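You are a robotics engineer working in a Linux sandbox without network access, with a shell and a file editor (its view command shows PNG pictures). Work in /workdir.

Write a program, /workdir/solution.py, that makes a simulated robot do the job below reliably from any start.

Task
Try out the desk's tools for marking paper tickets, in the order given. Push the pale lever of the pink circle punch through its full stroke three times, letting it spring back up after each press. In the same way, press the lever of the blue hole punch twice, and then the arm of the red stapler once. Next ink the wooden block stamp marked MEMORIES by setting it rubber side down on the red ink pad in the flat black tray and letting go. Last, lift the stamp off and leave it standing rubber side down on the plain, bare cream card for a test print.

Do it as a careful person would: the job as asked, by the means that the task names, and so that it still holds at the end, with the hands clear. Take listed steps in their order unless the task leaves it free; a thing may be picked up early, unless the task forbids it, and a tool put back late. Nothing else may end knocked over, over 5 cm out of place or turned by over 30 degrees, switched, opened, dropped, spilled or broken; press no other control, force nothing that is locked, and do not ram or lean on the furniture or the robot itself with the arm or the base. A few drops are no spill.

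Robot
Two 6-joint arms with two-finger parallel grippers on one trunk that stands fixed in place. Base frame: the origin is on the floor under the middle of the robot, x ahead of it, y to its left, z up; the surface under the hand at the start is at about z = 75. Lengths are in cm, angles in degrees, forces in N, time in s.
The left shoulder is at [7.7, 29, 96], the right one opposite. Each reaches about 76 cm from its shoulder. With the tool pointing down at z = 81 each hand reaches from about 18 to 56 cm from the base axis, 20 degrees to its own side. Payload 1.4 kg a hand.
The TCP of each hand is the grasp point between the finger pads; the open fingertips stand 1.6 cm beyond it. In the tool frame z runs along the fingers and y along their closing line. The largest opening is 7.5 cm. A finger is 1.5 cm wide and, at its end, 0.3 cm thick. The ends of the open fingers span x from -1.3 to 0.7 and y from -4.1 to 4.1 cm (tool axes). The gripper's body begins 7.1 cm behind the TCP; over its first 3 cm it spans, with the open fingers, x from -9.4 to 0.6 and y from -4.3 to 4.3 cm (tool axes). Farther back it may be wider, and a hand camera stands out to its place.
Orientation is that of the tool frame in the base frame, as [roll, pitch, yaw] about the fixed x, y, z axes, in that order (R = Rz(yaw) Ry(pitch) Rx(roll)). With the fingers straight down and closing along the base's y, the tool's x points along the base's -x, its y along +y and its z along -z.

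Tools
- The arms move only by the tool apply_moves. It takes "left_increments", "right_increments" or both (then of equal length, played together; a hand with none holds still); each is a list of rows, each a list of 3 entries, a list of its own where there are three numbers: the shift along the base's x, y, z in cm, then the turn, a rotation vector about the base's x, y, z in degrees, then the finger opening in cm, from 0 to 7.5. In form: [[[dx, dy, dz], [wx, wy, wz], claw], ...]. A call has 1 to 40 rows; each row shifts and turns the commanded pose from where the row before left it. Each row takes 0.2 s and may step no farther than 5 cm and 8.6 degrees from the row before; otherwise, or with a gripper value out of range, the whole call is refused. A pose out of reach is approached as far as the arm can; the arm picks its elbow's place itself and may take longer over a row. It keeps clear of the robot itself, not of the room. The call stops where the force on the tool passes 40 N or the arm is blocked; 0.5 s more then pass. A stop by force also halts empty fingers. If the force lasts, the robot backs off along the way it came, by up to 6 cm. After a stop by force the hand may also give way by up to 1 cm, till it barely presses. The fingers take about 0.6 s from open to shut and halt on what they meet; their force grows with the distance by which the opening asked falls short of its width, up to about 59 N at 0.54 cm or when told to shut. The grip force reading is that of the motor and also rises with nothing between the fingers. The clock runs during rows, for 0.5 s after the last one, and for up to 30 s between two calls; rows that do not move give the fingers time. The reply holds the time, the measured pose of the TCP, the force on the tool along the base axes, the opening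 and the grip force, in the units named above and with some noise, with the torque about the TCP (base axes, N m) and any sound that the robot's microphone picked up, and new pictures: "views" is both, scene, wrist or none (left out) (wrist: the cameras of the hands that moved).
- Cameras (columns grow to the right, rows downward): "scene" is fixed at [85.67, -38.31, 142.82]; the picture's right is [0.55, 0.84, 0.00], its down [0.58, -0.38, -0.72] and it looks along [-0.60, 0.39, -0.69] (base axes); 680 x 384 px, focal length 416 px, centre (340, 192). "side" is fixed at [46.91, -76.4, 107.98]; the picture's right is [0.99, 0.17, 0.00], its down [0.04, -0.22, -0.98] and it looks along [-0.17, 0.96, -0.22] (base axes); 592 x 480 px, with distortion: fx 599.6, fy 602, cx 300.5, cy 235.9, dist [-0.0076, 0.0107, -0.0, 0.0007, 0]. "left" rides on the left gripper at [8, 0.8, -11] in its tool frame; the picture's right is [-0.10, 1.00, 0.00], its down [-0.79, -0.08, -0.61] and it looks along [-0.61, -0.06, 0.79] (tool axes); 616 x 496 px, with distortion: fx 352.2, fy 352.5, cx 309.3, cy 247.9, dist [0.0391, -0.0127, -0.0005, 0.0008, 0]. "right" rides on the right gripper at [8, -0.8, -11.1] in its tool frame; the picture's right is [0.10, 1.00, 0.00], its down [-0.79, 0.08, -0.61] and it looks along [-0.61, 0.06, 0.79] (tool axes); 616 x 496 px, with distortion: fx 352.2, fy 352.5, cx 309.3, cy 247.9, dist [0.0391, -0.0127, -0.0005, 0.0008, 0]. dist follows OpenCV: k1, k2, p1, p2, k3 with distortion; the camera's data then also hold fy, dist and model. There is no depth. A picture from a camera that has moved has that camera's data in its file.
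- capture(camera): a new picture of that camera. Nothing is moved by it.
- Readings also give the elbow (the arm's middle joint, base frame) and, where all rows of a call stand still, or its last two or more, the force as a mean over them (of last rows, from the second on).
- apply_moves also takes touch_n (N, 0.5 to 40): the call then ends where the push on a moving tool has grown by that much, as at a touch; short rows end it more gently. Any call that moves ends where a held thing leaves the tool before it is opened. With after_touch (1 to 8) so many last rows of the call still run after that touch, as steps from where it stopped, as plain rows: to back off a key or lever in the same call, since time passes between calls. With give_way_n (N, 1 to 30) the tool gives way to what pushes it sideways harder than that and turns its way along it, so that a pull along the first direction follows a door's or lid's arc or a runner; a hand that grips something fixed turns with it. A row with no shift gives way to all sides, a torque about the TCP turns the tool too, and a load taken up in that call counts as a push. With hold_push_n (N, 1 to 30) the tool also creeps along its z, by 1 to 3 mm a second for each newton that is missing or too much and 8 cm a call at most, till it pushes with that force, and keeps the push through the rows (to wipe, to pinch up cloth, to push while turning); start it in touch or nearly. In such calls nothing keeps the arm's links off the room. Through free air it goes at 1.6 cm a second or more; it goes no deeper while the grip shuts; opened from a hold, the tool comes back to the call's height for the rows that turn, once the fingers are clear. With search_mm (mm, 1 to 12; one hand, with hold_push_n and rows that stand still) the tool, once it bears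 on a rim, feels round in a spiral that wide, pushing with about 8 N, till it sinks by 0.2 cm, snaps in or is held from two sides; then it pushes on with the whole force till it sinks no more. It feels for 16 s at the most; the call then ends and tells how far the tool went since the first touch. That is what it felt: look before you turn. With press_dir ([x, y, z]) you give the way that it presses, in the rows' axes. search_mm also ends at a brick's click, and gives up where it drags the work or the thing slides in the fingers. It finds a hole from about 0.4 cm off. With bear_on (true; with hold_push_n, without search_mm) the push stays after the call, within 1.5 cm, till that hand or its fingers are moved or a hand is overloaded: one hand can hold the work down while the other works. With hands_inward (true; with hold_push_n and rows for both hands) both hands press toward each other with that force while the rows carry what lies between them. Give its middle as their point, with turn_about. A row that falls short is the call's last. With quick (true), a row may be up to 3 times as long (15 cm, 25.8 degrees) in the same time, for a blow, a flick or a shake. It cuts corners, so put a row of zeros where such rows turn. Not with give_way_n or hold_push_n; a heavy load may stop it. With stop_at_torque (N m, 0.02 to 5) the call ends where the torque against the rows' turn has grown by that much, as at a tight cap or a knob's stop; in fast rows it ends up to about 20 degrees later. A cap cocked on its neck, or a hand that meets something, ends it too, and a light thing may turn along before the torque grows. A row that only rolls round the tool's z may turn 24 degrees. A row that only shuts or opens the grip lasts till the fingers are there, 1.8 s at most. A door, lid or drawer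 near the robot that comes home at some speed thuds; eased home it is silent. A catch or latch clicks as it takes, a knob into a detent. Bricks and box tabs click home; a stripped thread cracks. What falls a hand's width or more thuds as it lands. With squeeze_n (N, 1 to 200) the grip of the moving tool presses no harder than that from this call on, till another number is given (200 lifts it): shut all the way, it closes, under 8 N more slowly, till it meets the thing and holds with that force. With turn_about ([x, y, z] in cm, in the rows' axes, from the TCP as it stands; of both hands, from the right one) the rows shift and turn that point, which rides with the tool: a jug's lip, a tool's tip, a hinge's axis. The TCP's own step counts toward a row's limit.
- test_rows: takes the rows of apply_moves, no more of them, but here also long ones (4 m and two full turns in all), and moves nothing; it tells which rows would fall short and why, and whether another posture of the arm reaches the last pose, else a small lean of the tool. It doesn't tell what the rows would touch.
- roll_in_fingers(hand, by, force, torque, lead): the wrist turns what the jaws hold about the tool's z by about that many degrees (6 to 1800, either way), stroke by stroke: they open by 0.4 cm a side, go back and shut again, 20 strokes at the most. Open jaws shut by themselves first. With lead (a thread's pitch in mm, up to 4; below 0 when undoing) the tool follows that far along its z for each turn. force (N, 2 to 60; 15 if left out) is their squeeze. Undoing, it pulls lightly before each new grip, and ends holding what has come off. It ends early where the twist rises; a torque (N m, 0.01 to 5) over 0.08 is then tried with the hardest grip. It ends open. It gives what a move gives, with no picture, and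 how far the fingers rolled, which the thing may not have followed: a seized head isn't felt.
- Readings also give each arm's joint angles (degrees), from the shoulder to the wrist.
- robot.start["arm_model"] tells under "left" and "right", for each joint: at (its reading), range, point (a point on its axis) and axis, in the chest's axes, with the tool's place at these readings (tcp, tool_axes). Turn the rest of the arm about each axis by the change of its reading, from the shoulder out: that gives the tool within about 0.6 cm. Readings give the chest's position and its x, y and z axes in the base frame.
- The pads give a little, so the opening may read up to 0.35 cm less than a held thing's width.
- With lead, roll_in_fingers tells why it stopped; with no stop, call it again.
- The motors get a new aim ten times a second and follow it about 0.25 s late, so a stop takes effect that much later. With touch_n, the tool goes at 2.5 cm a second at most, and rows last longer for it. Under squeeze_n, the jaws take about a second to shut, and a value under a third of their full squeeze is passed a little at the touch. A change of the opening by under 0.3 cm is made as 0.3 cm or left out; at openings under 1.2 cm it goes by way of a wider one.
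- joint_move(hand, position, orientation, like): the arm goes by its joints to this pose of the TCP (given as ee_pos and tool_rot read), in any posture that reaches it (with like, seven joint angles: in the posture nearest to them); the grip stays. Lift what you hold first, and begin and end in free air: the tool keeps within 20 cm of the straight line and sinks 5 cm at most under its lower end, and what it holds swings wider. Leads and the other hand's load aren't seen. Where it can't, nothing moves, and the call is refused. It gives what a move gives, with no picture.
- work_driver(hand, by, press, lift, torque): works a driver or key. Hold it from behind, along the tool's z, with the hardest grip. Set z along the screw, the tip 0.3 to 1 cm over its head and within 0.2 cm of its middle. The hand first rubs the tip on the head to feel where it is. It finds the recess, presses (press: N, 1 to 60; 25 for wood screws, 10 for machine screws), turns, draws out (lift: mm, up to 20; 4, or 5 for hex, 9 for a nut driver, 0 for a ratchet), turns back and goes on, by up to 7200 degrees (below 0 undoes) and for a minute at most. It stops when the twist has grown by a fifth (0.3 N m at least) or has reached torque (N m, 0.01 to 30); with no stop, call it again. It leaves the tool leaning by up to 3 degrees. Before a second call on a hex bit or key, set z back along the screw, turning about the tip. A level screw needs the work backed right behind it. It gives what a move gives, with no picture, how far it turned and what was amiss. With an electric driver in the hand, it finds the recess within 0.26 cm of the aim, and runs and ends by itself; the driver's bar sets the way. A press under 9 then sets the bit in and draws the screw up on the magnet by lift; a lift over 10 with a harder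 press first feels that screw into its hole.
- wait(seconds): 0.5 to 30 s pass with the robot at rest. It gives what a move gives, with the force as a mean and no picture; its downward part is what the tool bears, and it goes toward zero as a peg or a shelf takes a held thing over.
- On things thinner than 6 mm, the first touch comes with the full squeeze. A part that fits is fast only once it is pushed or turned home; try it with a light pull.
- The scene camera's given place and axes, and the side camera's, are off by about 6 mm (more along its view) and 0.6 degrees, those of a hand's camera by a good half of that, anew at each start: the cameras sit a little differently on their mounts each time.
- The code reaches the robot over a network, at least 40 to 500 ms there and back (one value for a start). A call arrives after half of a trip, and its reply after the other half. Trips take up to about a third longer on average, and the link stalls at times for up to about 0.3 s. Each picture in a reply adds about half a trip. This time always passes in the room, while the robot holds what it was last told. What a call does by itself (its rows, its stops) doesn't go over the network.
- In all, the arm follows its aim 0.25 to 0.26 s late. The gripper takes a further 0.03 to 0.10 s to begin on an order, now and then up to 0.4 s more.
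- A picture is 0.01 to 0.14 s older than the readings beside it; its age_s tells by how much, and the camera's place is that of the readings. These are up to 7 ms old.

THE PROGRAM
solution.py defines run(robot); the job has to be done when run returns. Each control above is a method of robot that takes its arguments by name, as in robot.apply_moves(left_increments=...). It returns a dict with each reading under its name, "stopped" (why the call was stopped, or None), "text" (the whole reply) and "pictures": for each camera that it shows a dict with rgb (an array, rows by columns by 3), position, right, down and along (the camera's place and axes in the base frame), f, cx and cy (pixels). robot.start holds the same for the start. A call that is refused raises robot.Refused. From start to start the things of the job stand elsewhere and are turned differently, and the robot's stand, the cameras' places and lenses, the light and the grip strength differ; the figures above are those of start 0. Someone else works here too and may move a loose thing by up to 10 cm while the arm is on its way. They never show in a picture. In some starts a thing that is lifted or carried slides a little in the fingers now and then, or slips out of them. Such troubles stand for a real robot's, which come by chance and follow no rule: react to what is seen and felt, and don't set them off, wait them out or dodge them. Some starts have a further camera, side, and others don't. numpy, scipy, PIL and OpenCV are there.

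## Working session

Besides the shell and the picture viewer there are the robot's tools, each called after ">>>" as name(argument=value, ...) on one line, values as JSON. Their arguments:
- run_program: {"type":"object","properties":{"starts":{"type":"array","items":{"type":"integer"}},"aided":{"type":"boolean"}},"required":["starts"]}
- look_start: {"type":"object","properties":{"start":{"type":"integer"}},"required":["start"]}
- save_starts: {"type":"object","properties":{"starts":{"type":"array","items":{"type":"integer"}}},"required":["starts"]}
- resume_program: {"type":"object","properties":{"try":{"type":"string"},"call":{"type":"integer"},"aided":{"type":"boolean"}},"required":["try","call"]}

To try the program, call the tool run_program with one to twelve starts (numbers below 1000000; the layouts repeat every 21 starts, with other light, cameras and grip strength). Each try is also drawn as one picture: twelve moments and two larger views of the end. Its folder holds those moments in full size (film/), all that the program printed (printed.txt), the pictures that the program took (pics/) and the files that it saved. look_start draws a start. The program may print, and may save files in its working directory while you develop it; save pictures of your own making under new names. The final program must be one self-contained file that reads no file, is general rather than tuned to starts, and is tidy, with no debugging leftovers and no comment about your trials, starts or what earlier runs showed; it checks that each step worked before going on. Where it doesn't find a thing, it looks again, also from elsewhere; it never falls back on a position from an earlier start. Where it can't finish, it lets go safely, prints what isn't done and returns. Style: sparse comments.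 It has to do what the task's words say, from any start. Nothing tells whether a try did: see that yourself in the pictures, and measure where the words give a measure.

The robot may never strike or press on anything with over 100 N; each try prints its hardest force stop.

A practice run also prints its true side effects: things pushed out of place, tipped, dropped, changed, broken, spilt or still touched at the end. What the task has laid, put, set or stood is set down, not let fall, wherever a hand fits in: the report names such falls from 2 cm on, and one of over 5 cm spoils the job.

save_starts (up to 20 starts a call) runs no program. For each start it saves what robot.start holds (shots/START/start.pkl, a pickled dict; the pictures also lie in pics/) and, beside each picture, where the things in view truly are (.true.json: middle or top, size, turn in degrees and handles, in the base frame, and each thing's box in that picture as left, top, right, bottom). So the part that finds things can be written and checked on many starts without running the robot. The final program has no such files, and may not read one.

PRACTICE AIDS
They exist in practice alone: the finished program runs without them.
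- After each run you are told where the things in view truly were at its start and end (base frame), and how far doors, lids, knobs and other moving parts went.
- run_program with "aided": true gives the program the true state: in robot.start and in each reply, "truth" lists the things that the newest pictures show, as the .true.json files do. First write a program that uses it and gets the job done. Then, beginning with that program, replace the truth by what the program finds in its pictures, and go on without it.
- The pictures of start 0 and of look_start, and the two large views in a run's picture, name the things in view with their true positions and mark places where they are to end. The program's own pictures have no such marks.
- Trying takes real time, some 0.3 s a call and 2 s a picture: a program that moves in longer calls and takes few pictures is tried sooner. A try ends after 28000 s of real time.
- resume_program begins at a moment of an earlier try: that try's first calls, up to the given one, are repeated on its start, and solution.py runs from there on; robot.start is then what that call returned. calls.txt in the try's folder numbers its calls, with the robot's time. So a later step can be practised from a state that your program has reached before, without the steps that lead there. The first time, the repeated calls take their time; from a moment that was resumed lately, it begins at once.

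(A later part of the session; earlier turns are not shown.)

```bash
cd /workdir && ls && cat build.sh && wc -l src/*.py && cat src/c_job.py
```

```text
__pycache__
build.sh
dev
pics
runs
shots
solution.py
src
start0
view
#!/bin/bash
cd /workdir
{ cat src/a_vision.py; echo; echo; cat src/b_arm.py; echo; echo; cat src/c_job.py; [ "$1" != final ] && { [ "$1" == skip ] && echo "SKIP = True" || echo "SKIP = False"; cat src/z_debug.py; }; } > solution.py
python3 -m py_compile solution.py; wc -l solution.py
  467 src/a_vision.py
  239 src/b_arm.py
  450 src/c_job.py
   75 src/z_debug.py
 1231 total
# The job

# Where each lever is pressed, how far it sinks there, and the force that brings it home.
LEVERS = {
    CIRCLE_PUNCH: ((2.3, 0, 7.25), 2.25, 24),
    HOLE_PUNCH: ((3.7, 0, 7.2), 2.0, 21),
    STAPLER: ((4.0, 0, 5.7), 1.8, 15),
}
FINGERTIP = 1.6
GRIP_HEIGHT = 2.1
STEEPEST = 50
SURE = 0.45
# The hand that takes the stamp over holds it by its +x end.
TAKING_GRIP = np.array([1.9, 0, GRIP_HEIGHT]), pointing(180, 45)
HANDING_COST = 0.5


def top_of(thing):
    return thing.place[2] + thing.shape.points[:, 2].max()


def risk(room):
    """A cost that grows steeply as the room to spare runs out."""
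    return np.exp(-np.maximum(room, -5) / 0.7)


def grips():
    """Ways to hold the stamp: the hand's pose in its frame, and a cost."""
    tilts = np.arange(0, STEEPEST + 1, 5)
    ways = np.c_[combinations([0], tilts, (0, 0.8, 1.5, 2.1)), combinations([90], tilts, (0, 0.7))]
    for heading, tilt, back in ways.T:
        grip = GRIP_HEIGHT * UP - back * yawed(heading)[:, 0], pointing(heading, tilt)
        yield grip, 0.002 * tilt + 0.04 * back ** 2 + heading / 300


def width_at(grip):
    return np.abs(grip[1][:, 1]) @ [6.0, 3.0, 2.5]


def leaves_end_free(grip):
    """Whether the hand holds the stamp so far back that the other can take its +x end."""
    place, axes = grip
    fingers = place + np.array([(far, 0, z) for z, far, _ in FINGER]) @ axes.T
    return width_at(grip) < 4 and fingers[:, 0].max() < -0.2


def rim_left(target, places, yaws):
    """How far the rubber stays within the card or the pad's felt, at poses in their frame."""
    _, length, width = target.patch
    along, across = np.abs([np.cos(np.radians(yaws)), np.sin(np.radians(yaws))])
    return np.minimum(length / 2 - np.abs(places[..., 0]) - 2.7 * along - 1.2 * across,
                      width / 2 - np.abs(places[..., 1]) - 2.7 * across - 1.2 * along)


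def spots_on(target):
    """Poses in the card's or the pad's frame in which the stamp stands wholly on it, and their costs."""
    yaw, x, y = combinations(np.arange(0, 360, 7.5), np.arange(-2, 2.1, 0.5), np.arange(-1.5, 1.6, 0.5))
    places = np.c_[x, y, np.full_like(x, target.points[:, 2].max())]
    rim = rim_left(target, places, yaw)
    good = (rim >= 0.5) & (np.hypot(x, y) < 2.1)
    return places[good], yawed(yaw[good]), (0.05 * (x ** 2 + y ** 2) + 0.7 * risk(rim))[good]


def hand_at(places, axes, grip):
    """The hand's poses for poses of the stamp; it leans no farther than its camera lets it."""
    heading, tilt = leaning(grip[1])
    return places + axes @ grip[0], axes @ pointing(heading, min(tilt, STEEPEST))


class Job:
    def __init__(self, robot):
        self.robot = robot
        self.arms = [Arm(robot, side) for side in ("left", "right")]
        self.things = {}
        self.ruled_out = {shape: [] for shape in THINGS}

    def obstacles(self, *but):
        return [thing for shape, thing in self.things.items() if shape not in but]

    def other(self, arm):
        return self.arms[arm is self.arms[0]]

    @property
    def holder(self):
        return next((arm for arm in self.arms if arm.grip), None)

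    def park(self, arm):
        place = arm.points[0] * [1, 1.15, 0] + [22, 0, 98]
        if np.linalg.norm(place - arm.place) > 4:
            arm.travel(place, pointing(0, 0), self.obstacles(), 2.0)

    # Looking

    def fixed_views(self):
        for camera in ("scene", "side"):
            if camera in self.robot.start["pictures"]:
                yield View(self.robot.capture(camera=camera)["pictures"][camera])

    def hand_views(self):
        for arm in self.arms:
            if not arm.grip:
                inward = -np.sign(arm.points[0, 1])
                for x, y, heading in ((24, 0, 0), (28, 20, 0), (34, 18, -70), (32, -8, 70)):
                    place = arm.points[0] * [1, 1, 0] + [x, y * inward, 96]
                    arm.travel(place, pointing(heading * inward, 0), self.obstacles(), 2.0)
                    yield arm.view()
                self.park(arm)

    def survey(self, shapes, views):
        """Looks for things in one view after the other, till all are found."""
        missing = list(shapes)
        for view in views:
            for shape in list(missing):
                fit = search(shape, view, ruled_out=self.ruled_out[shape])
                if fit and fit.score > SURE:
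                    self.things[shape] = fit
                    missing.remove(shape)
            if not missing:
                break

    def find(self, shape):
        if shape not in self.things:
            self.survey([shape], itertools.chain(self.fixed_views(), self.hand_views()))
        if shape not in self.things:
            self.ruled_out[shape].clear()
            raise Mishap(f"the {shape.name} is nowhere to be seen")
        return self.things[shape]

    def under_stamp(self):
        """The pad or the card, if the stamp is on it."""
        for shape in (INK_PAD, CARD):
            if {shape, STAMP} <= set(self.things) and self.things[shape].distance(self.things[STAMP].place) < 1.7:
                if rim_left(shape, self.things[shape].local(self.things[STAMP].place), 0) > -2:
                    return shape
        return None

    def locate(self, shape, view, guess):
        fit = track(guess, view)
        if fit.score < 0.6:
            fit = best_of([fit, search(shape, view, guess.place[2], self.ruled_out[shape])])
        if fit.score < SURE:
            self.ruled_out[shape].append(self.things.pop(shape).place)
            raise Mishap(f"the {shape.name} is not where it was")
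        if shape.period == 180 and fit.axes[:, 0] @ guess.axes[:, 0] < 0:
            fit.axes = fit.reversed().axes
        fit.shape = shape
        return fit

    def sight(self, arm, shape):
        """Looks from the hand at a thing, to learn where the hand is; tells how far off it was."""
        ground = shape is STAMP and not self.holder and self.under_stamp() or shape
        known, before = self.things[ground], self.things[shape].local(arm.place)
        view = arm.view((0.025 if ground is STAMP else 0.05, 0.7))
        if arm.grip:
            view.hide(arm.held.at(STAMP.points), 10)
        guess = known
        if ground is not shape:
            guess = Thing(ground.topped(None, known.local(self.things[STAMP].at(STAMP.points))), *known.pose)
        fit = self.locate(ground, view, guess)
        shift = known.place - fit.place
        self.things[ground] = fit
        if np.linalg.norm(shift) > 3.0:
            raise Mishap(f"the {ground.name} has been moved")
        fit.place = known.place
        view.settle(fit.error + np.r_[0, 0, 0, shift])
        arm.believe(arm.place + fit.error[3:] + shift, turn(fit.error[:3]) @ arm.axes)
        if ground is not shape:
            stamp = self.things[STAMP]
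            stamp.place[2] = top_of(fit)
            self.things[STAMP] = self.locate(STAMP, view, stamp)
        return np.linalg.norm(self.things[shape].local(arm.place) - before)

    def look_from_afar(self, arm, shape, axes):
        self.park(self.other(arm))
        arm.travel(*arm.lookout(self.things[shape], axes, self.obstacles()), self.obstacles(), 1.0)
        self.sight(arm, shape)

    def close_in(self, arm, shape, goal):
        """Brings the hand just above the pose that goal() gives, till a look from there agrees."""
        for _ in range(3):
            arm.travel(*arm.raised(*goal(), 3.5), self.obstacles(), 0.5)
            if self.sight(arm, shape) < 1.0:
                return
        raise Mishap(f"the hand does not come to rest over the {shape.name}")

    # Levers

    def plan_press(self, thing):
        plans = []
        spot, stroke, _ = LEVERS[thing.shape]
        swing, tilt = combinations(np.arange(-40, 41, 10), np.arange(0, 36, 5))
        for arm in self.arms:
            axes = pointing(arm.bearing(thing.at(spot)) + swing, tilt)
            places = thing.at(spot) - FINGERTIP * axes[:, :, 2]
            room = np.min([arm.leeway(places + 4 * UP, axes), arm.leeway(places - 11 * UP, axes),
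                           arm.clearance(places - stroke * UP, axes, self.obstacles(thing.shape), 0.0)], axis=0)
            far = np.linalg.norm(thing.at(spot) - arm.points[0])
            marks = np.minimum(room, 3) - 0.03 * np.abs(tilt - 10) - 0.01 * np.abs(swing) - 0.02 * far
            best = np.argmax(marks)
            plans.append((marks[best], room[best], arm, axes[best]))
        _, room, arm, axes = max(plans, key=lambda plan: plan[0])
        if room < 0:
            raise Mishap(f"the {thing.shape.name} is out of reach")
        return arm, axes

    def press(self, shape):
        """One full stroke of a lever, and its release."""
        spot, stroke, force = LEVERS[shape]
        arm, axes = self.plan_press(self.find(shape))

        def touch():
            return self.things[shape].at(spot) - FINGERTIP * axes[:, 2], axes

        arm.set_fingers(0.0)
        if np.linalg.norm(touch()[0] - arm.place) > 6:
            self.look_from_afar(arm, shape, axes)
        self.close_in(arm, shape, touch)
        arm.steer(*arm.raised(*touch(), 1.2), within=0.2, slack=0.5)
        through = self.stroke(arm, touch()[0][2] - stroke, force)
        arm.steer(*arm.raised(*touch(), 3.5), within=0.8)
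        if not through:
            raise Mishap(f"the {shape.name} did not go through its stroke")

    def stroke(self, arm, home, force):
        """Pushes down till the lever lies firm, and lets go; tells whether that was at the stroke's end."""
        pushed, firm = 0.0, 0
        while pushed < 13 and arm.place[2] > home - 1.2 and arm.push < force + 6:
            height, push = arm.place[2], arm.push
            step = 1.0 if push < 13 else 0.7
            try:
                arm.lower(step, pace=0.5 if push < 10 else 0.15)
            except Mishap:
                # As the paper gives way, the lever may strike its stop hard enough to halt the arm.
                return push > 12 and abs(height - home) < 1.2
            pushed += step
            firm = firm + 1 if height - arm.place[2] < 0.12 * step else 0
            if firm >= 2 and arm.push > force:
                break
        sunk = home - arm.place[2]
        arm.lower(-pushed)
        return abs(sunk) < 1.0 and firm > 0

    # Planning for the stamp

    def hazard(self, arm, places, axes, opening):
        """The cost of too little reach or room for the hand at these poses."""
        cost = 2 * risk(arm.leeway(places, axes))
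        within = np.flatnonzero(cost < 2.5)
        gaps = np.full(len(cost), -5.0)
        for part in np.array_split(within, len(within) // 2000 + 1):
            gaps[part] = arm.clearance(places[part], axes[part], self.obstacles(STAMP, INK_PAD, CARD), opening)
        return cost + 2.5 * risk(gaps)

    def best_spot(self, arm, target, grip):
        """The cost of setting the stamp down with this grip, and its pose in the target's frame."""
        places, axes, cost = spots_on(target)
        cost = cost + self.hazard(arm, *hand_at(*self.things[target].world(places, axes), grip), width_at(grip) + 1)
        best = np.argmin(cost)
        return cost[best], (places[best], axes[best])

    def handing_cost(self, arm, target):
        return HANDING_COST + self.best_spot(self.other(arm), target, TAKING_GRIP)[0]

    def plan_grip(self, arms, target):
        """The arm and the hand's pose that best suit both where the stamp is and where it is to go."""
        stamp, best = self.things[STAMP], (6.0,)
        for arm in arms:
            handing = self.handing_cost(arm, target)
            for way, (grip, cost) in itertools.product((stamp, stamp.reversed()), grips()):
                place, axes = way.world(*grip)
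                cost += self.hazard(arm, place[None], axes[None], width_at(grip) + 1.5)[0]
                if cost < best[0]:
                    cost += min(self.best_spot(arm, target, grip)[0], handing if leaves_end_free(grip) else np.inf)
                if cost < best[0]:
                    best = cost, arm, way, grip
        if len(best) == 1:
            raise Mishap(f"no hand can take the stamp to the {target.name}")
        return best

    def widest(self, arm, place, axes, width):
        """The widest opening that keeps the fingers clear of what stands round the stamp."""
        openings = np.linspace(WIDE, width + 1.2, 6)
        gaps = [arm.clearance(place[None], axes[None], self.obstacles(STAMP, INK_PAD, CARD), opening)[0]
                for opening in openings]
        return openings[np.argmin(risk(np.array(gaps)) + risk((openings - width) / 2))]

    # Moving the stamp

    def close_on(self, arm, grip):
        arm.set_fingers(0.0)
        if abs(arm.width - width_at(grip) + 0.1) > 0.5:
            arm.set_fingers(self.widest(arm, *arm.pose, width_at(grip)))
            raise Mishap("the fingers missed the stamp")
        arm.grip = grip
        del self.things[STAMP]

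    def check_hold(self, arm):
        """Looks at how the stamp sits in the fingers; tells how far it has slid."""
        view, before = arm.view(EXACT), arm.grip
        fit = track(arm.held, view, GRIPPED, reach=1.2)
        if fit.score > SURE:
            arm.grip = fit.own(*arm.pose)
        return np.linalg.norm(arm.grip[0] - before[0]) + 0.1 * angle_between(arm.grip[1], before[1])

    def pick(self, target):
        self.find(target)
        self.find(STAMP)
        _, arm, way, grip = self.plan_grip(self.arms, target)
        arm.set_fingers(WIDE)
        self.look_from_afar(arm, STAMP, way.world(*grip)[1])
        _, arm, self.things[STAMP], grip = self.plan_grip([arm], target)

        def grasp():
            return self.things[STAMP].world(*grip)

        arm.set_fingers(self.widest(arm, *grasp(), width_at(grip)))
        self.close_in(arm, STAMP, grasp)
        arm.steer(*arm.raised(*grasp(), 2.2), slack=0.6)
        arm.steer(*grasp(), pace=0.7)
        self.close_on(arm, grip)
        arm.rise(3.0)
        return arm

    def plan_meeting(self, giver, taker):
        """A pose for the stamp that is low over the desk and that both hands reach with ease."""
        x, y, lift, yaw = combinations(np.arange(28, 62, 3), np.arange(-15, 16, 3), (4, 7, 10), np.arange(0, 360, 15))
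        places, axes = np.c_[x, y, DESK + lift], yawed(yaw)
        give, take = hand_at(places, axes, giver.grip), hand_at(places, axes, TAKING_GRIP)
        cost = 0.02 * lift + 0.002 * np.abs(wrapped(yaw + 90 * np.sign(giver.points[0, 1])))
        for arm, (spots, turns) in ((giver, give), (taker, take)):
            for back in (0, 7):
                cost = cost + 20 * risk(arm.leeway(spots - back * turns[:, :, 2], turns) / 1.5)
        good = np.argsort(cost)[:1500]
        for arm, (spots, turns), grip in ((giver, give, giver.grip), (taker, take, None)):
            cost[good] += 8 * risk(arm.clearance(spots[good], turns[good], self.obstacles(), WIDE, grip))
        best = good[np.argmin(cost[good])]
        return places[best], axes[best]

    def hand_over(self, giver):
        taker = self.other(giver)
        meeting = self.plan_meeting(giver, taker)
        taker.set_fingers(WIDE)
        place, axes = hand_at(*meeting, TAKING_GRIP)
        taker.travel(place - 7 * axes[:, 2], axes, self.obstacles(), 0.7)
        giver.travel(*hand_at(*meeting, giver.grip), self.obstacles(), 0.7)
        self.check_hold(giver)
        if not leaves_end_free(giver.grip):
            raise Mishap("the stamp has slid in the fingers")
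        self.things[STAMP] = giver.held
        for back in (3.5, 0.0):
            self.sight(taker, STAMP)
            place, axes = self.things[STAMP].world(*TAKING_GRIP)
            taker.steer(place - back * axes[:, 2], axes, pace=0.7)
        self.close_on(taker, TAKING_GRIP)
        giver.grip = None
        giver.set_fingers(WIDE)
        giver.steer(giver.place - 6 * giver.axes[:, 2], giver.axes, within=1.0)
        return taker

    def put(self, arm, target):
        def goal():
            return hand_at(*self.things[target].world(*spot), arm.grip)

        spot = self.best_spot(arm, target, arm.grip)[1]
        self.look_from_afar(arm, target, goal()[1])
        cost, spot = self.best_spot(arm, target, arm.grip)
        if cost > 4:
            raise Mishap(f"there is no room for the hand at the {target.name}")
        self.close_in(arm, target, goal)
        if self.check_hold(arm) > 1.2:
            raise Mishap("the stamp has slid in the fingers")
        arm.steer(*arm.raised(*goal(), 1.5), within=0.25, slack=0.5)
        self.set_down(arm, goal()[0][2])
        self.let_go(arm, top_of(self.things[target]))

    def set_down(self, arm, height):
        """Lowers the stamp till it bears, then eases off."""
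        for _ in range(14):
            before = arm.place[2]
            arm.lower(0.4)
            above, halted = arm.place[2] - height, before - arm.place[2] < 0.15
            if halted and (arm.push > 3.8 and above < 0.5 or arm.push > 6 and above < 1.2):
                arm.lower(-0.4)
                return
            if arm.push > 8 or above < -1.5:
                break
        raise Mishap("the stamp did not come to rest where it should")

    def let_go(self, arm, level):
        stamp, width = arm.held, width_at(arm.grip)
        self.things[STAMP] = Thing(STAMP, np.r_[stamp.place[:2], level], yawed(stamp.yaw))
        arm.grip = None
        arm.set_fingers(self.widest(arm, *arm.pose, width))
        arm.rise(5.0)

    def stand_stamp(self, target):
        """Stands the stamp on the pad or the card, lets go, and looks whether it stands there."""
        arm = self.holder or self.pick(target)
        self.find(target)
        self.check_hold(arm)
        if leaves_end_free(arm.grip) and self.handing_cost(arm, target) < self.best_spot(arm, target, arm.grip)[0]:
            arm = self.hand_over(arm)
            self.check_hold(arm)
        self.put(arm, target)
        self.sight(arm, STAMP)
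        stamp, ground = self.things[STAMP], self.things[target]
        if rim_left(target, ground.local(stamp.place), stamp.yaw - ground.yaw) < -0.3:
            raise Mishap(f"the stamp is not wholly on the {target.name}")

    # Putting it together

    def recover(self):
        for arm in self.arms:
            try:
                arm.play([], rest=3)
                if arm.grip:
                    self.things.pop(STAMP, None)
                    arm.rise(max(0.0, DESK + 10 - arm.place[2]))
                    continue
            except Mishap as why:
                print(f"Also, {why}.")
            self.park(arm)
        self.survey([shape for shape in THINGS if shape is not STAMP or not self.holder], self.fixed_views())

    def attempt(self, action, *args):
        for left in range(4, -1, -1):
            try:
                return action(*args)
            except Mishap as why:
                if not left:
                    raise
                print(f"Trying again: {why}.")
                self.recover()

    def work(self):
        self.survey(THINGS, self.fixed_views())
        for shape, times in ((CIRCLE_PUNCH, 3), (HOLE_PUNCH, 2), (STAPLER, 1)):
            for _ in range(times):
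                self.attempt(self.press, shape)
        for target in (INK_PAD, CARD):
            self.attempt(self.stand_stamp, target)
        for arm in self.arms:
            self.park(arm)


def run(robot):
    try:
        Job(robot).work()
    except Stuck as why:
        print(f"Not done: {why}.")
```

```bash
cd /workdir && cat src/b_arm.py && cat src/z_debug.py
```

```text
# The arms

BEAM = Thing(Shape("beam", None, None, [(None, block(-16, 16.5, 44, 79.5, 85.8))]), np.zeros(3), np.eye(3))


class Arm:
    """One arm. Poses are true ones, as far as the hand's camera has shown the readings' error."""

    def __init__(self, robot, side):
        self.robot, self.side, self.state = robot, side, robot.start
        self.opening = WIDE
        self.off_place, self.off_axes = np.zeros(3), np.eye(3)
        self.grip = None
        self._read_model(robot.start["arm_model"][side], np.array(robot.start["chest position"]))
        self._find_mount()

    def _read_model(self, model, chest):
        used = [k for k, (low, high) in enumerate(model["range"]) if high > low]
        self.rest, self.range = np.array(model["at"])[used], np.array(model["range"])[used]
        self.points, self.pins = np.array(model["point"])[used] + chest, np.array(model["axis"])[used]
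        self.rest_pose = np.array(model["tcp"]) + chest, np.array(model["tool_axes"]).T
        base, shoulder, elbow, wrist, fifth, last = self.points
        centre = last + self.pins[5] * ((fifth - last) @ self.pins[5])
        self.centre = (centre - self.rest_pose[0]) @ self.rest_pose[1]
        self.links = np.linalg.norm([(shoulder - base) * [1, 1, 0], elbow - shoulder, wrist - elbow, centre - wrist],
                                    axis=1)
        out, across, _ = yawed(self.bearing(centre)).T
        self.senses = np.sign((self.pins * [UP, across, across, across, out, -self.rest_pose[1][:, 2]]).sum(1))
        self.zero = self.rest - self.senses * self._angles(*self.rest_pose)[0]

    def _find_mount(self):
        """Finds how the camera truly sits on the hand, from the fingers in its picture."""
        picture = self.state["pictures"].get(self.side) or self.capture()
        hand = Thing(hand_shape(self.width), *self.read_pose)
        view = View(picture, doubt=(0.006, 0.3))
        error = refine(hand, view, FIXED, reach=0.8).error
        self.mount = hand.local(view.place + error[3:]), hand.axes.T @ turn(error[:3]) @ view.axes
        case = combinations((-0.6, 0.6), (-0.6, 0.6), (-0.5, -1.9)).T @ self.mount[1].T + self.mount[0]
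        stalk = np.linspace(case.mean(0), [-1.0, 0.0, -12.6], 6)[1:]
        self.camera_balls = np.r_[np.c_[case, [0.6] * 8], np.c_[stalk, [0.8] * 5]]

    # Kinematics

    def bearing(self, place):
        return heading_of(place - self.points[0])

    def _angles(self, place, axes):
        offset, upper, fore, hand = self.links
        centre = place + axes @ self.centre
        bearing = self.bearing(centre)
        plane = yawed(bearing)
        tool = np.swapaxes(plane, -1, -2) @ axes
        pitch = np.arctan2(tool[..., 0, 2], -tool[..., 2, 2])
        out = np.linalg.norm((centre - self.points[0])[..., :2], axis=-1) - offset - hand * np.sin(pitch)
        up = centre[..., 2] + hand * np.cos(pitch) - self.points[1, 2]
        span = np.hypot(out, up)
        bend = np.arccos(np.clip((span ** 2 - upper ** 2 - fore ** 2) / (2 * upper * fore), -1, 1))
        shoulder = np.arctan2(out, up) - np.arctan2(fore * np.sin(bend), upper + fore * np.cos(bend))
        pin = tool[..., 0, :] * np.cos(pitch)[..., None] + tool[..., 2, :] * np.sin(pitch)[..., None]
        angles = [np.radians(bearing), shoulder, bend, np.pi - pitch - shoulder - bend,
                  np.arcsin(np.clip(tool[..., 1, 2], -1, 1)), np.arctan2(-pin[..., 1], -pin[..., 0])]
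        return np.degrees(np.stack(angles, -1)), upper + fore - span

    def joints(self, place, axes):
        """The joint angles for true poses, and how much reach is left there."""
        angles, spare = self._angles(place - self.off_place, self.off_axes.T @ axes)
        return self.zero + self.senses * angles, spare

    def leeway(self, place, axes):
        """Reach left at true poses; 6 degrees to a joint's limit count as 1 cm."""
        angles, spare = self.joints(place, axes)
        return np.minimum(spare, np.minimum(angles - self.range[:, 0], self.range[:, 1] - angles).min(-1) / 6)

    def pose_at(self, angles):
        place, axes = self.rest_pose
        for point, pin, change in zip(self.points[::-1], self.pins[::-1], np.radians(angles - self.rest)[::-1]):
            rotation = turn(pin * change)
            place, axes = point + rotation @ (place - point), rotation @ axes
        return place + self.off_place, self.off_axes @ axes

    def clearance(self, places, axes, things, opening, grip=None):
        """The least gap that hand, camera and load leave to the things, the desk and the robot's beam."""
        fingers = [(x, side * (opening + thick) / 2, z, thick / 2 + 0.1) for side in (-1, 1)
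                   for z, far, thick in FINGER + [(-2.6, -3.3, 1.45)] for x in np.linspace(far, 0.4, 3)]
        body = [(x, y, -8.0, 1.2) for x in (-8.3, -4.3, -0.3) for y in (-3.6, 0, 3.6)]
        motor = [(-4.3, 0, -12.0, 3.2), (-4.3, 0, -17.0, 3.2), (-10.0, 0, -16.5, 3.2)]
        carried = [np.r_[([x, 0, 1.25] - grip[0]) @ grip[1], 1.7] for x in (-1.8, 0, 1.8)] if grip else []
        balls = np.vstack([*fingers, *body, *motor, *carried, self.camera_balls])
        centres = places[:, None] + balls[:, :3] @ np.swapaxes(axes, -1, -2)
        gaps = np.where(balls[:, 2] < -5, centres[..., 2] - DESK, np.inf)
        for thing in [BEAM, *things]:
            gaps = np.minimum(gaps, thing.distance(centres))
        return (gaps - balls[:, 3]).min(1)

    def raised(self, place, axes, by):
        """A pose higher up, drawn in or out as far as the joints demand."""
        shifts = np.array(sorted(np.arange(-12, 12.1, 0.25), key=abs))
        places = place + by * UP + np.outer(shifts, yawed(self.bearing(place))[:, 0])
        leeway = self.leeway(places, axes)
        return places[np.argmax(leeway >= min(0.7, leeway.max()))], axes

    def way(self, start, end, level):
        """Poses between two others on one level, turning as the joints' shortest way does."""
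        first, last = (self.joints(*self.raised(*pose, level - pose[0][2]))[0] for pose in (start, end))
        poses = map(self.pose_at, np.linspace(first, last, int(np.abs(last - first).max() / 4) + 2))
        return [self.raised(*pose, level - pose[0][2]) for pose in poses]

    def lookout(self, thing, axes, things):
        """A pose like the given one from which the camera sees the whole thing, below the fingers."""
        swing, raise_by, span, angle = combinations((0, -20, 20, -45, 45), (0, 10, 20, 30, 45), (23, 27, 32), (20, 24))
        heading, tilt = leaning(axes)
        poses = pointing(heading + swing, tilt - raise_by)
        ray = np.c_[-np.sin(np.radians(angle)), 0 * angle, np.cos(np.radians(angle))] * span[:, None]
        lenses = thing.at(thing.shape.points.mean(0)) - (poses @ ray[..., None])[..., 0]
        places = lenses - poses @ self.mount[0]
        rim = thing.at(thing.shape.parts[-1][1])
        sight = rim + np.linspace(0.1, 0.8, 12)[:, None, None, None] * (lenses[:, None] - rim)
        others = [other for other in things if other is not thing]
        hidden = np.any([other.distance(sight) < 0.5 for other in [BEAM, *others]], axis=(0, 1)).mean(1)
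        room = np.minimum(self.leeway(places, poses) * 3, self.clearance(places, poses, things, self.gape, self.grip))
        marks = np.minimum(room, 4) - 3 * hidden - 0.012 * np.abs(swing) - 0.02 * raise_by - 0.05 * span - 0.01 * angle
        best = np.argmax(marks)
        return places[best], poses[best]

    # Readings

    @property
    def read_pose(self):
        axes = Rotation.from_euler("xyz", self.state[self.side + "_tool_rot"], degrees=True).as_matrix()
        return np.array(self.state[self.side + "_ee_pos"], float), axes

    @property
    def place(self):
        return self.read_pose[0] + self.off_place

    @property
    def axes(self):
        return self.off_axes @ self.read_pose[1]

    @property
    def pose(self):
        return self.place, self.axes

    @property
    def held(self):
        """The stamp in the fingers; grip is the hand's pose in its frame."""
        axes = self.axes @ self.grip[1].T
        return Thing(STAMP, self.place - axes @ self.grip[0], axes)

    @property
    def gape(self):
        return max(self.width, self.opening)

    @property
    def width(self):
        return self.state[self.side + "_gripper_width"]

    @property
    def push(self):
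        """How hard the tool bears down."""
        return self.state.get(self.side + "_mean force", self.state[self.side + "_wrist_force"])[2]

    def capture(self):
        self.state = self.robot.wait(seconds=0.5)
        return self.robot.capture(camera=self.side)["pictures"][self.side]

    def view(self, doubt=(0.05, 0.7)):
        """A new picture from the hand, with the fingers blanked out."""
        picture = self.capture()
        hand = Thing(hand_shape(self.width), self.place, self.axes)
        view = View(picture, (hand.at(self.mount[0]), hand.axes @ self.mount[1]), hand.place, doubt)
        for _, points in hand.shape.parts:
            view.hide(hand.at(points))
        return view

    def believe(self, place, axes):
        read_place, read_axes = self.read_pose
        self.off_place, self.off_axes = place - read_place, axes @ read_axes.T

    # Moves

    def play(self, steps, rest=0):
        """Runs steps of shift and turn, then rests."""
        rows = [[list(map(float, step[:3])), list(map(float, step[3:])), float(self.opening)]
                for step in list(steps) + [np.zeros(6)] * rest]
        for first in range(0, len(rows), 40):
            self.state = self.robot.apply_moves(**{self.side + "_increments": rows[first:first + 40]})
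            if self.grip and self.width < 1.5:
                self.grip = None
                raise Mishap("the stamp slipped out of the fingers")
            if self.state["stopped"]:
                raise Mishap(f"the {self.side} arm was stopped: {self.state['stopped']}")

    def steps(self, start, end, pace):
        step = np.r_[end[0] - start[0], np.degrees(self.off_axes.T @ rotvec_of(end[1] @ start[1].T))]
        count = int(max(np.linalg.norm(step[:3]) / pace, np.linalg.norm(step[3:]) / 6)) + 1
        return [step / count] * count

    def lower(self, by, pace=1.5):
        count = int(abs(by) / pace) + 1
        self.play([np.r_[-by / count * UP, 0, 0, 0]] * count, rest=2)

    def steer(self, place, axes, within=0.3, slack=0.0, pace=1.2):
        """Goes straight to a pose and makes up for what the soft joints fall short of it.

        The height may be off by slack more: turning back would only wind up the joints' friction.
        """
        for left in range(4, -1, -1):
            miss = place - self.place
            if abs(miss[2]) < slack:
                miss[2] = 0
            if np.linalg.norm(miss) < within and angle_between(axes, self.axes) < 1 + 3 * within:
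                return
            if left:
                self.play(self.steps(self.pose, (self.place + miss, axes), pace), rest=1)
        if np.linalg.norm(miss) > within + 0.8:
            raise Mishap(f"the {self.side} hand did not get to where it was sent")

    def rise(self, by):
        self.steer(*self.raised(*self.pose, by), within=0.8, slack=1.2)

    def travel(self, place, axes, things, within):
        """Goes to a pose by the lowest way that keeps clear of the things."""
        for level in max(self.place[2], place[2]) + np.arange(0, 20, 1.5):
            poses = self.way(self.pose, (place, axes), level)
            places, turns = map(np.array, zip(*poses))
            short = np.linalg.norm(np.ptp(places, axis=0)) < 3 and len(poses) < 4
            if short or self.clearance(places, turns, things, self.gape, self.grip).min() > 2.5:
                break
        poses = [self.pose, *poses]
        self.play([step for a, b in zip(poses, poses[1:]) for step in self.steps(a, b, 2.5)], rest=1)
        if level > place[2] + 1:
            self.steer(*poses[-1], within=0.7, slack=1.5)
        self.steer(place, axes, within, slack=0.7)

    def set_fingers(self, opening):
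        if opening != self.opening:
            self.opening = opening
            self.play([], rest=4)


# ---- development hooks
import sys, time, pickle, copy
np.set_printoptions(precision=2, suppress=True, linewidth=220)
LOG = open("log.txt", "w")
def log(*a):
    print(*a, file=LOG, flush=True)
class Proxy:
    def __init__(s, robot):
        s.robot, s.start, s.Refused, s.n = robot, robot.start, robot.Refused, 0
    def __getattr__(s, name):
        def call(**k):
            r = getattr(s.robot, name)(**k); s.n += 1; s.last = r
            f = sys._getframe(1); chain = []
            while f and len(chain) < 5 and f.f_code.co_name not in ("work", "attempt"):
                if f.f_code.co_name not in ("play", "wrapper"): chain.append(f.f_code.co_name)
                f = f.f_back
            side = "left" if "left_increments" in k or k.get("camera") == "left" else "right"
            rows = k.get(side + "_increments", [])
            d = np.sum([x[0] for x in rows], 0) if rows else ""
            extra = [l for l in r["text"].split("\n") if not l.startswith(("left", "right", "chest", "clock"))]
            if name != "wait": log("  #%d t%.0f" % (s.n, r.get("clock", 0)), "<".join(chain[:3]), k.get("camera", side[0]), len(rows) or "", d, "p", r.get(side + "_ee_pos"), "F", r.get(side + "_mean force", r.get(side + "_wrist_force")), "w", r.get(side + "_gripper_width"), " ".join(extra)[:260] if name != "capture" else "")
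            return r
        return call
_refine, _view, FITS, SHOT = refine, Arm.view, [], [0]
def refine(thing, view, *a, **k):
    f = _refine(thing, view, *a, **k); g = Thing(f.shape, f.place, f.axes); g.score, g.error = f.score, f.error
    FITS.append((g, copy.copy(view), f.place.copy())); return f
def save_fit(tag):
    if not FITS: return
    view = FITS[-1][1]; im = view.rgb[:, :, ::-1].copy(); SHOT[0] += 1
    im[view.free == 0] = im[view.free == 0] // 2 + np.uint8([60, 0, 0])
    keep = []
    for name in dict.fromkeys(x[0].shape.name for x in FITS):
        f, view, place = max([x for x in FITS if x[0].shape.name == name], key=lambda x: x[0].score)
        for (n, _), (p, uv) in zip(f.shape.parts, f.drawn(view, f.error)[0]):
            cv2.polylines(im, [np.round(uv * 8).astype(np.int32)], True, (0, 255, 0) if n else (0, 255, 255), 1, cv2.LINE_AA, 3)
        log("FIT", SHOT[0], tag, name + ("*" if len(f.shape.parts) == 3 and name == "stamp" else ""), "%.2f" % f.score, place, "yaw %.0f" % f.yaw, "err", np.degrees(f.error[:2]), "%.2f" % f.error[5])
        keep.append((view.place, view.axes, view.pivot, view.doubt, name, place, f.axes, f.error))
    cv2.putText(im, "%s %.2f" % (tag, f.score), (150, 22), 0, 0.8, (0, 0, 255), 2)
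    cv2.imwrite("fit%02d.jpg" % SHOT[0], im)
    pickle.dump((cv2.imencode(".png", view.rgb)[1], np.packbits(view.free), view.focal, view.centre, view.radial, keep), open("fit%02d.pkl" % SHOT[0], "wb"))
def hook(cls, name, after):
    plain = getattr(cls, name)
    def wrapper(self, *a, **k):
        del FITS[:]; t = time.process_time(); out = None
        try:
            out = plain(self, *a, **k); return out
        finally:
            after(self, a, out, time.process_time() - t)
    setattr(cls, name, wrapper)
def tilt_of(axes): return "head %.0f tilt %.0f" % (wrapped(heading_of(axes[:, 1]) - 90), np.degrees(np.arctan2(-axes[2, 0], -axes[2, 2])))
def held_text(h): return "grip %s %s" % (h[0], tilt_of(h[1])) if h else "none"
hook(Job, "sight", lambda s, a, o, t: (save_fit("sight"), log("   off", a[0].off_place, np.degrees(rotvec_of(a[0].off_axes)), "change", o)))
hook(Job, "check_hold", lambda s, a, o, t: (save_fit("hold"), log("   ", held_text(a[0].grip))))
hook(Job, "survey", lambda s, a, o, t: log("SURVEY %.1fs" % t, *["%s %s %.0f %.2f;" % (k.name, v.place, v.yaw, v.score) for k, v in s.things.items()]))
hook(Job, "plan_grip", lambda s, a, o, t: log("GRIP %.1fs" % t, *(("cost %.2f" % o[0], o[1].side, o[3][0], tilt_of(o[2].axes @ o[3][1]), "w%.0f" % width_at(o[3])) if o else ())))
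hook(Job, "plan_press", lambda s, a, o, t: log("PRESS", a[0].shape.name, *((o[0].side, tilt_of(o[1])) if o else ())))
hook(Job, "set_down", lambda s, a, o, t: log("DOWN miss %.2f" % (a[0].place[2] - a[1]), tilt_of(a[0].axes), "room", a[0].clearance(a[0].place[None], a[0].axes[None], s.obstacles(STAMP, INK_PAD, CARD), 3.0), "leeway %.1f" % a[0].leeway(*a[0].pose)))
hook(Job, "plan_meeting", lambda s, a, o, t: log("MEET %.1fs" % t, o[0], heading_of(o[1][:, 0])))
_lower = Arm.lower
def lower(self, by, *a, **k):
    f = sys._getframe(1)
    if by < -2 and "sunk" in f.f_locals: log("STROKE sunk %.2f force %.1f pushed %.1f firm %d" % (f.f_locals["sunk"], self.push, -by, f.f_locals["firm"]))
    return _lower(self, by, *a, **k)
Arm.lower = lower
if SKIP: Job.press = lambda *a: None
_print = print
def print(*a, **k):
    _print(*a, **k)
    if "file" not in k: log("SAYS", *a)
_run = run
def run(robot):
    _run(Proxy(robot))
```

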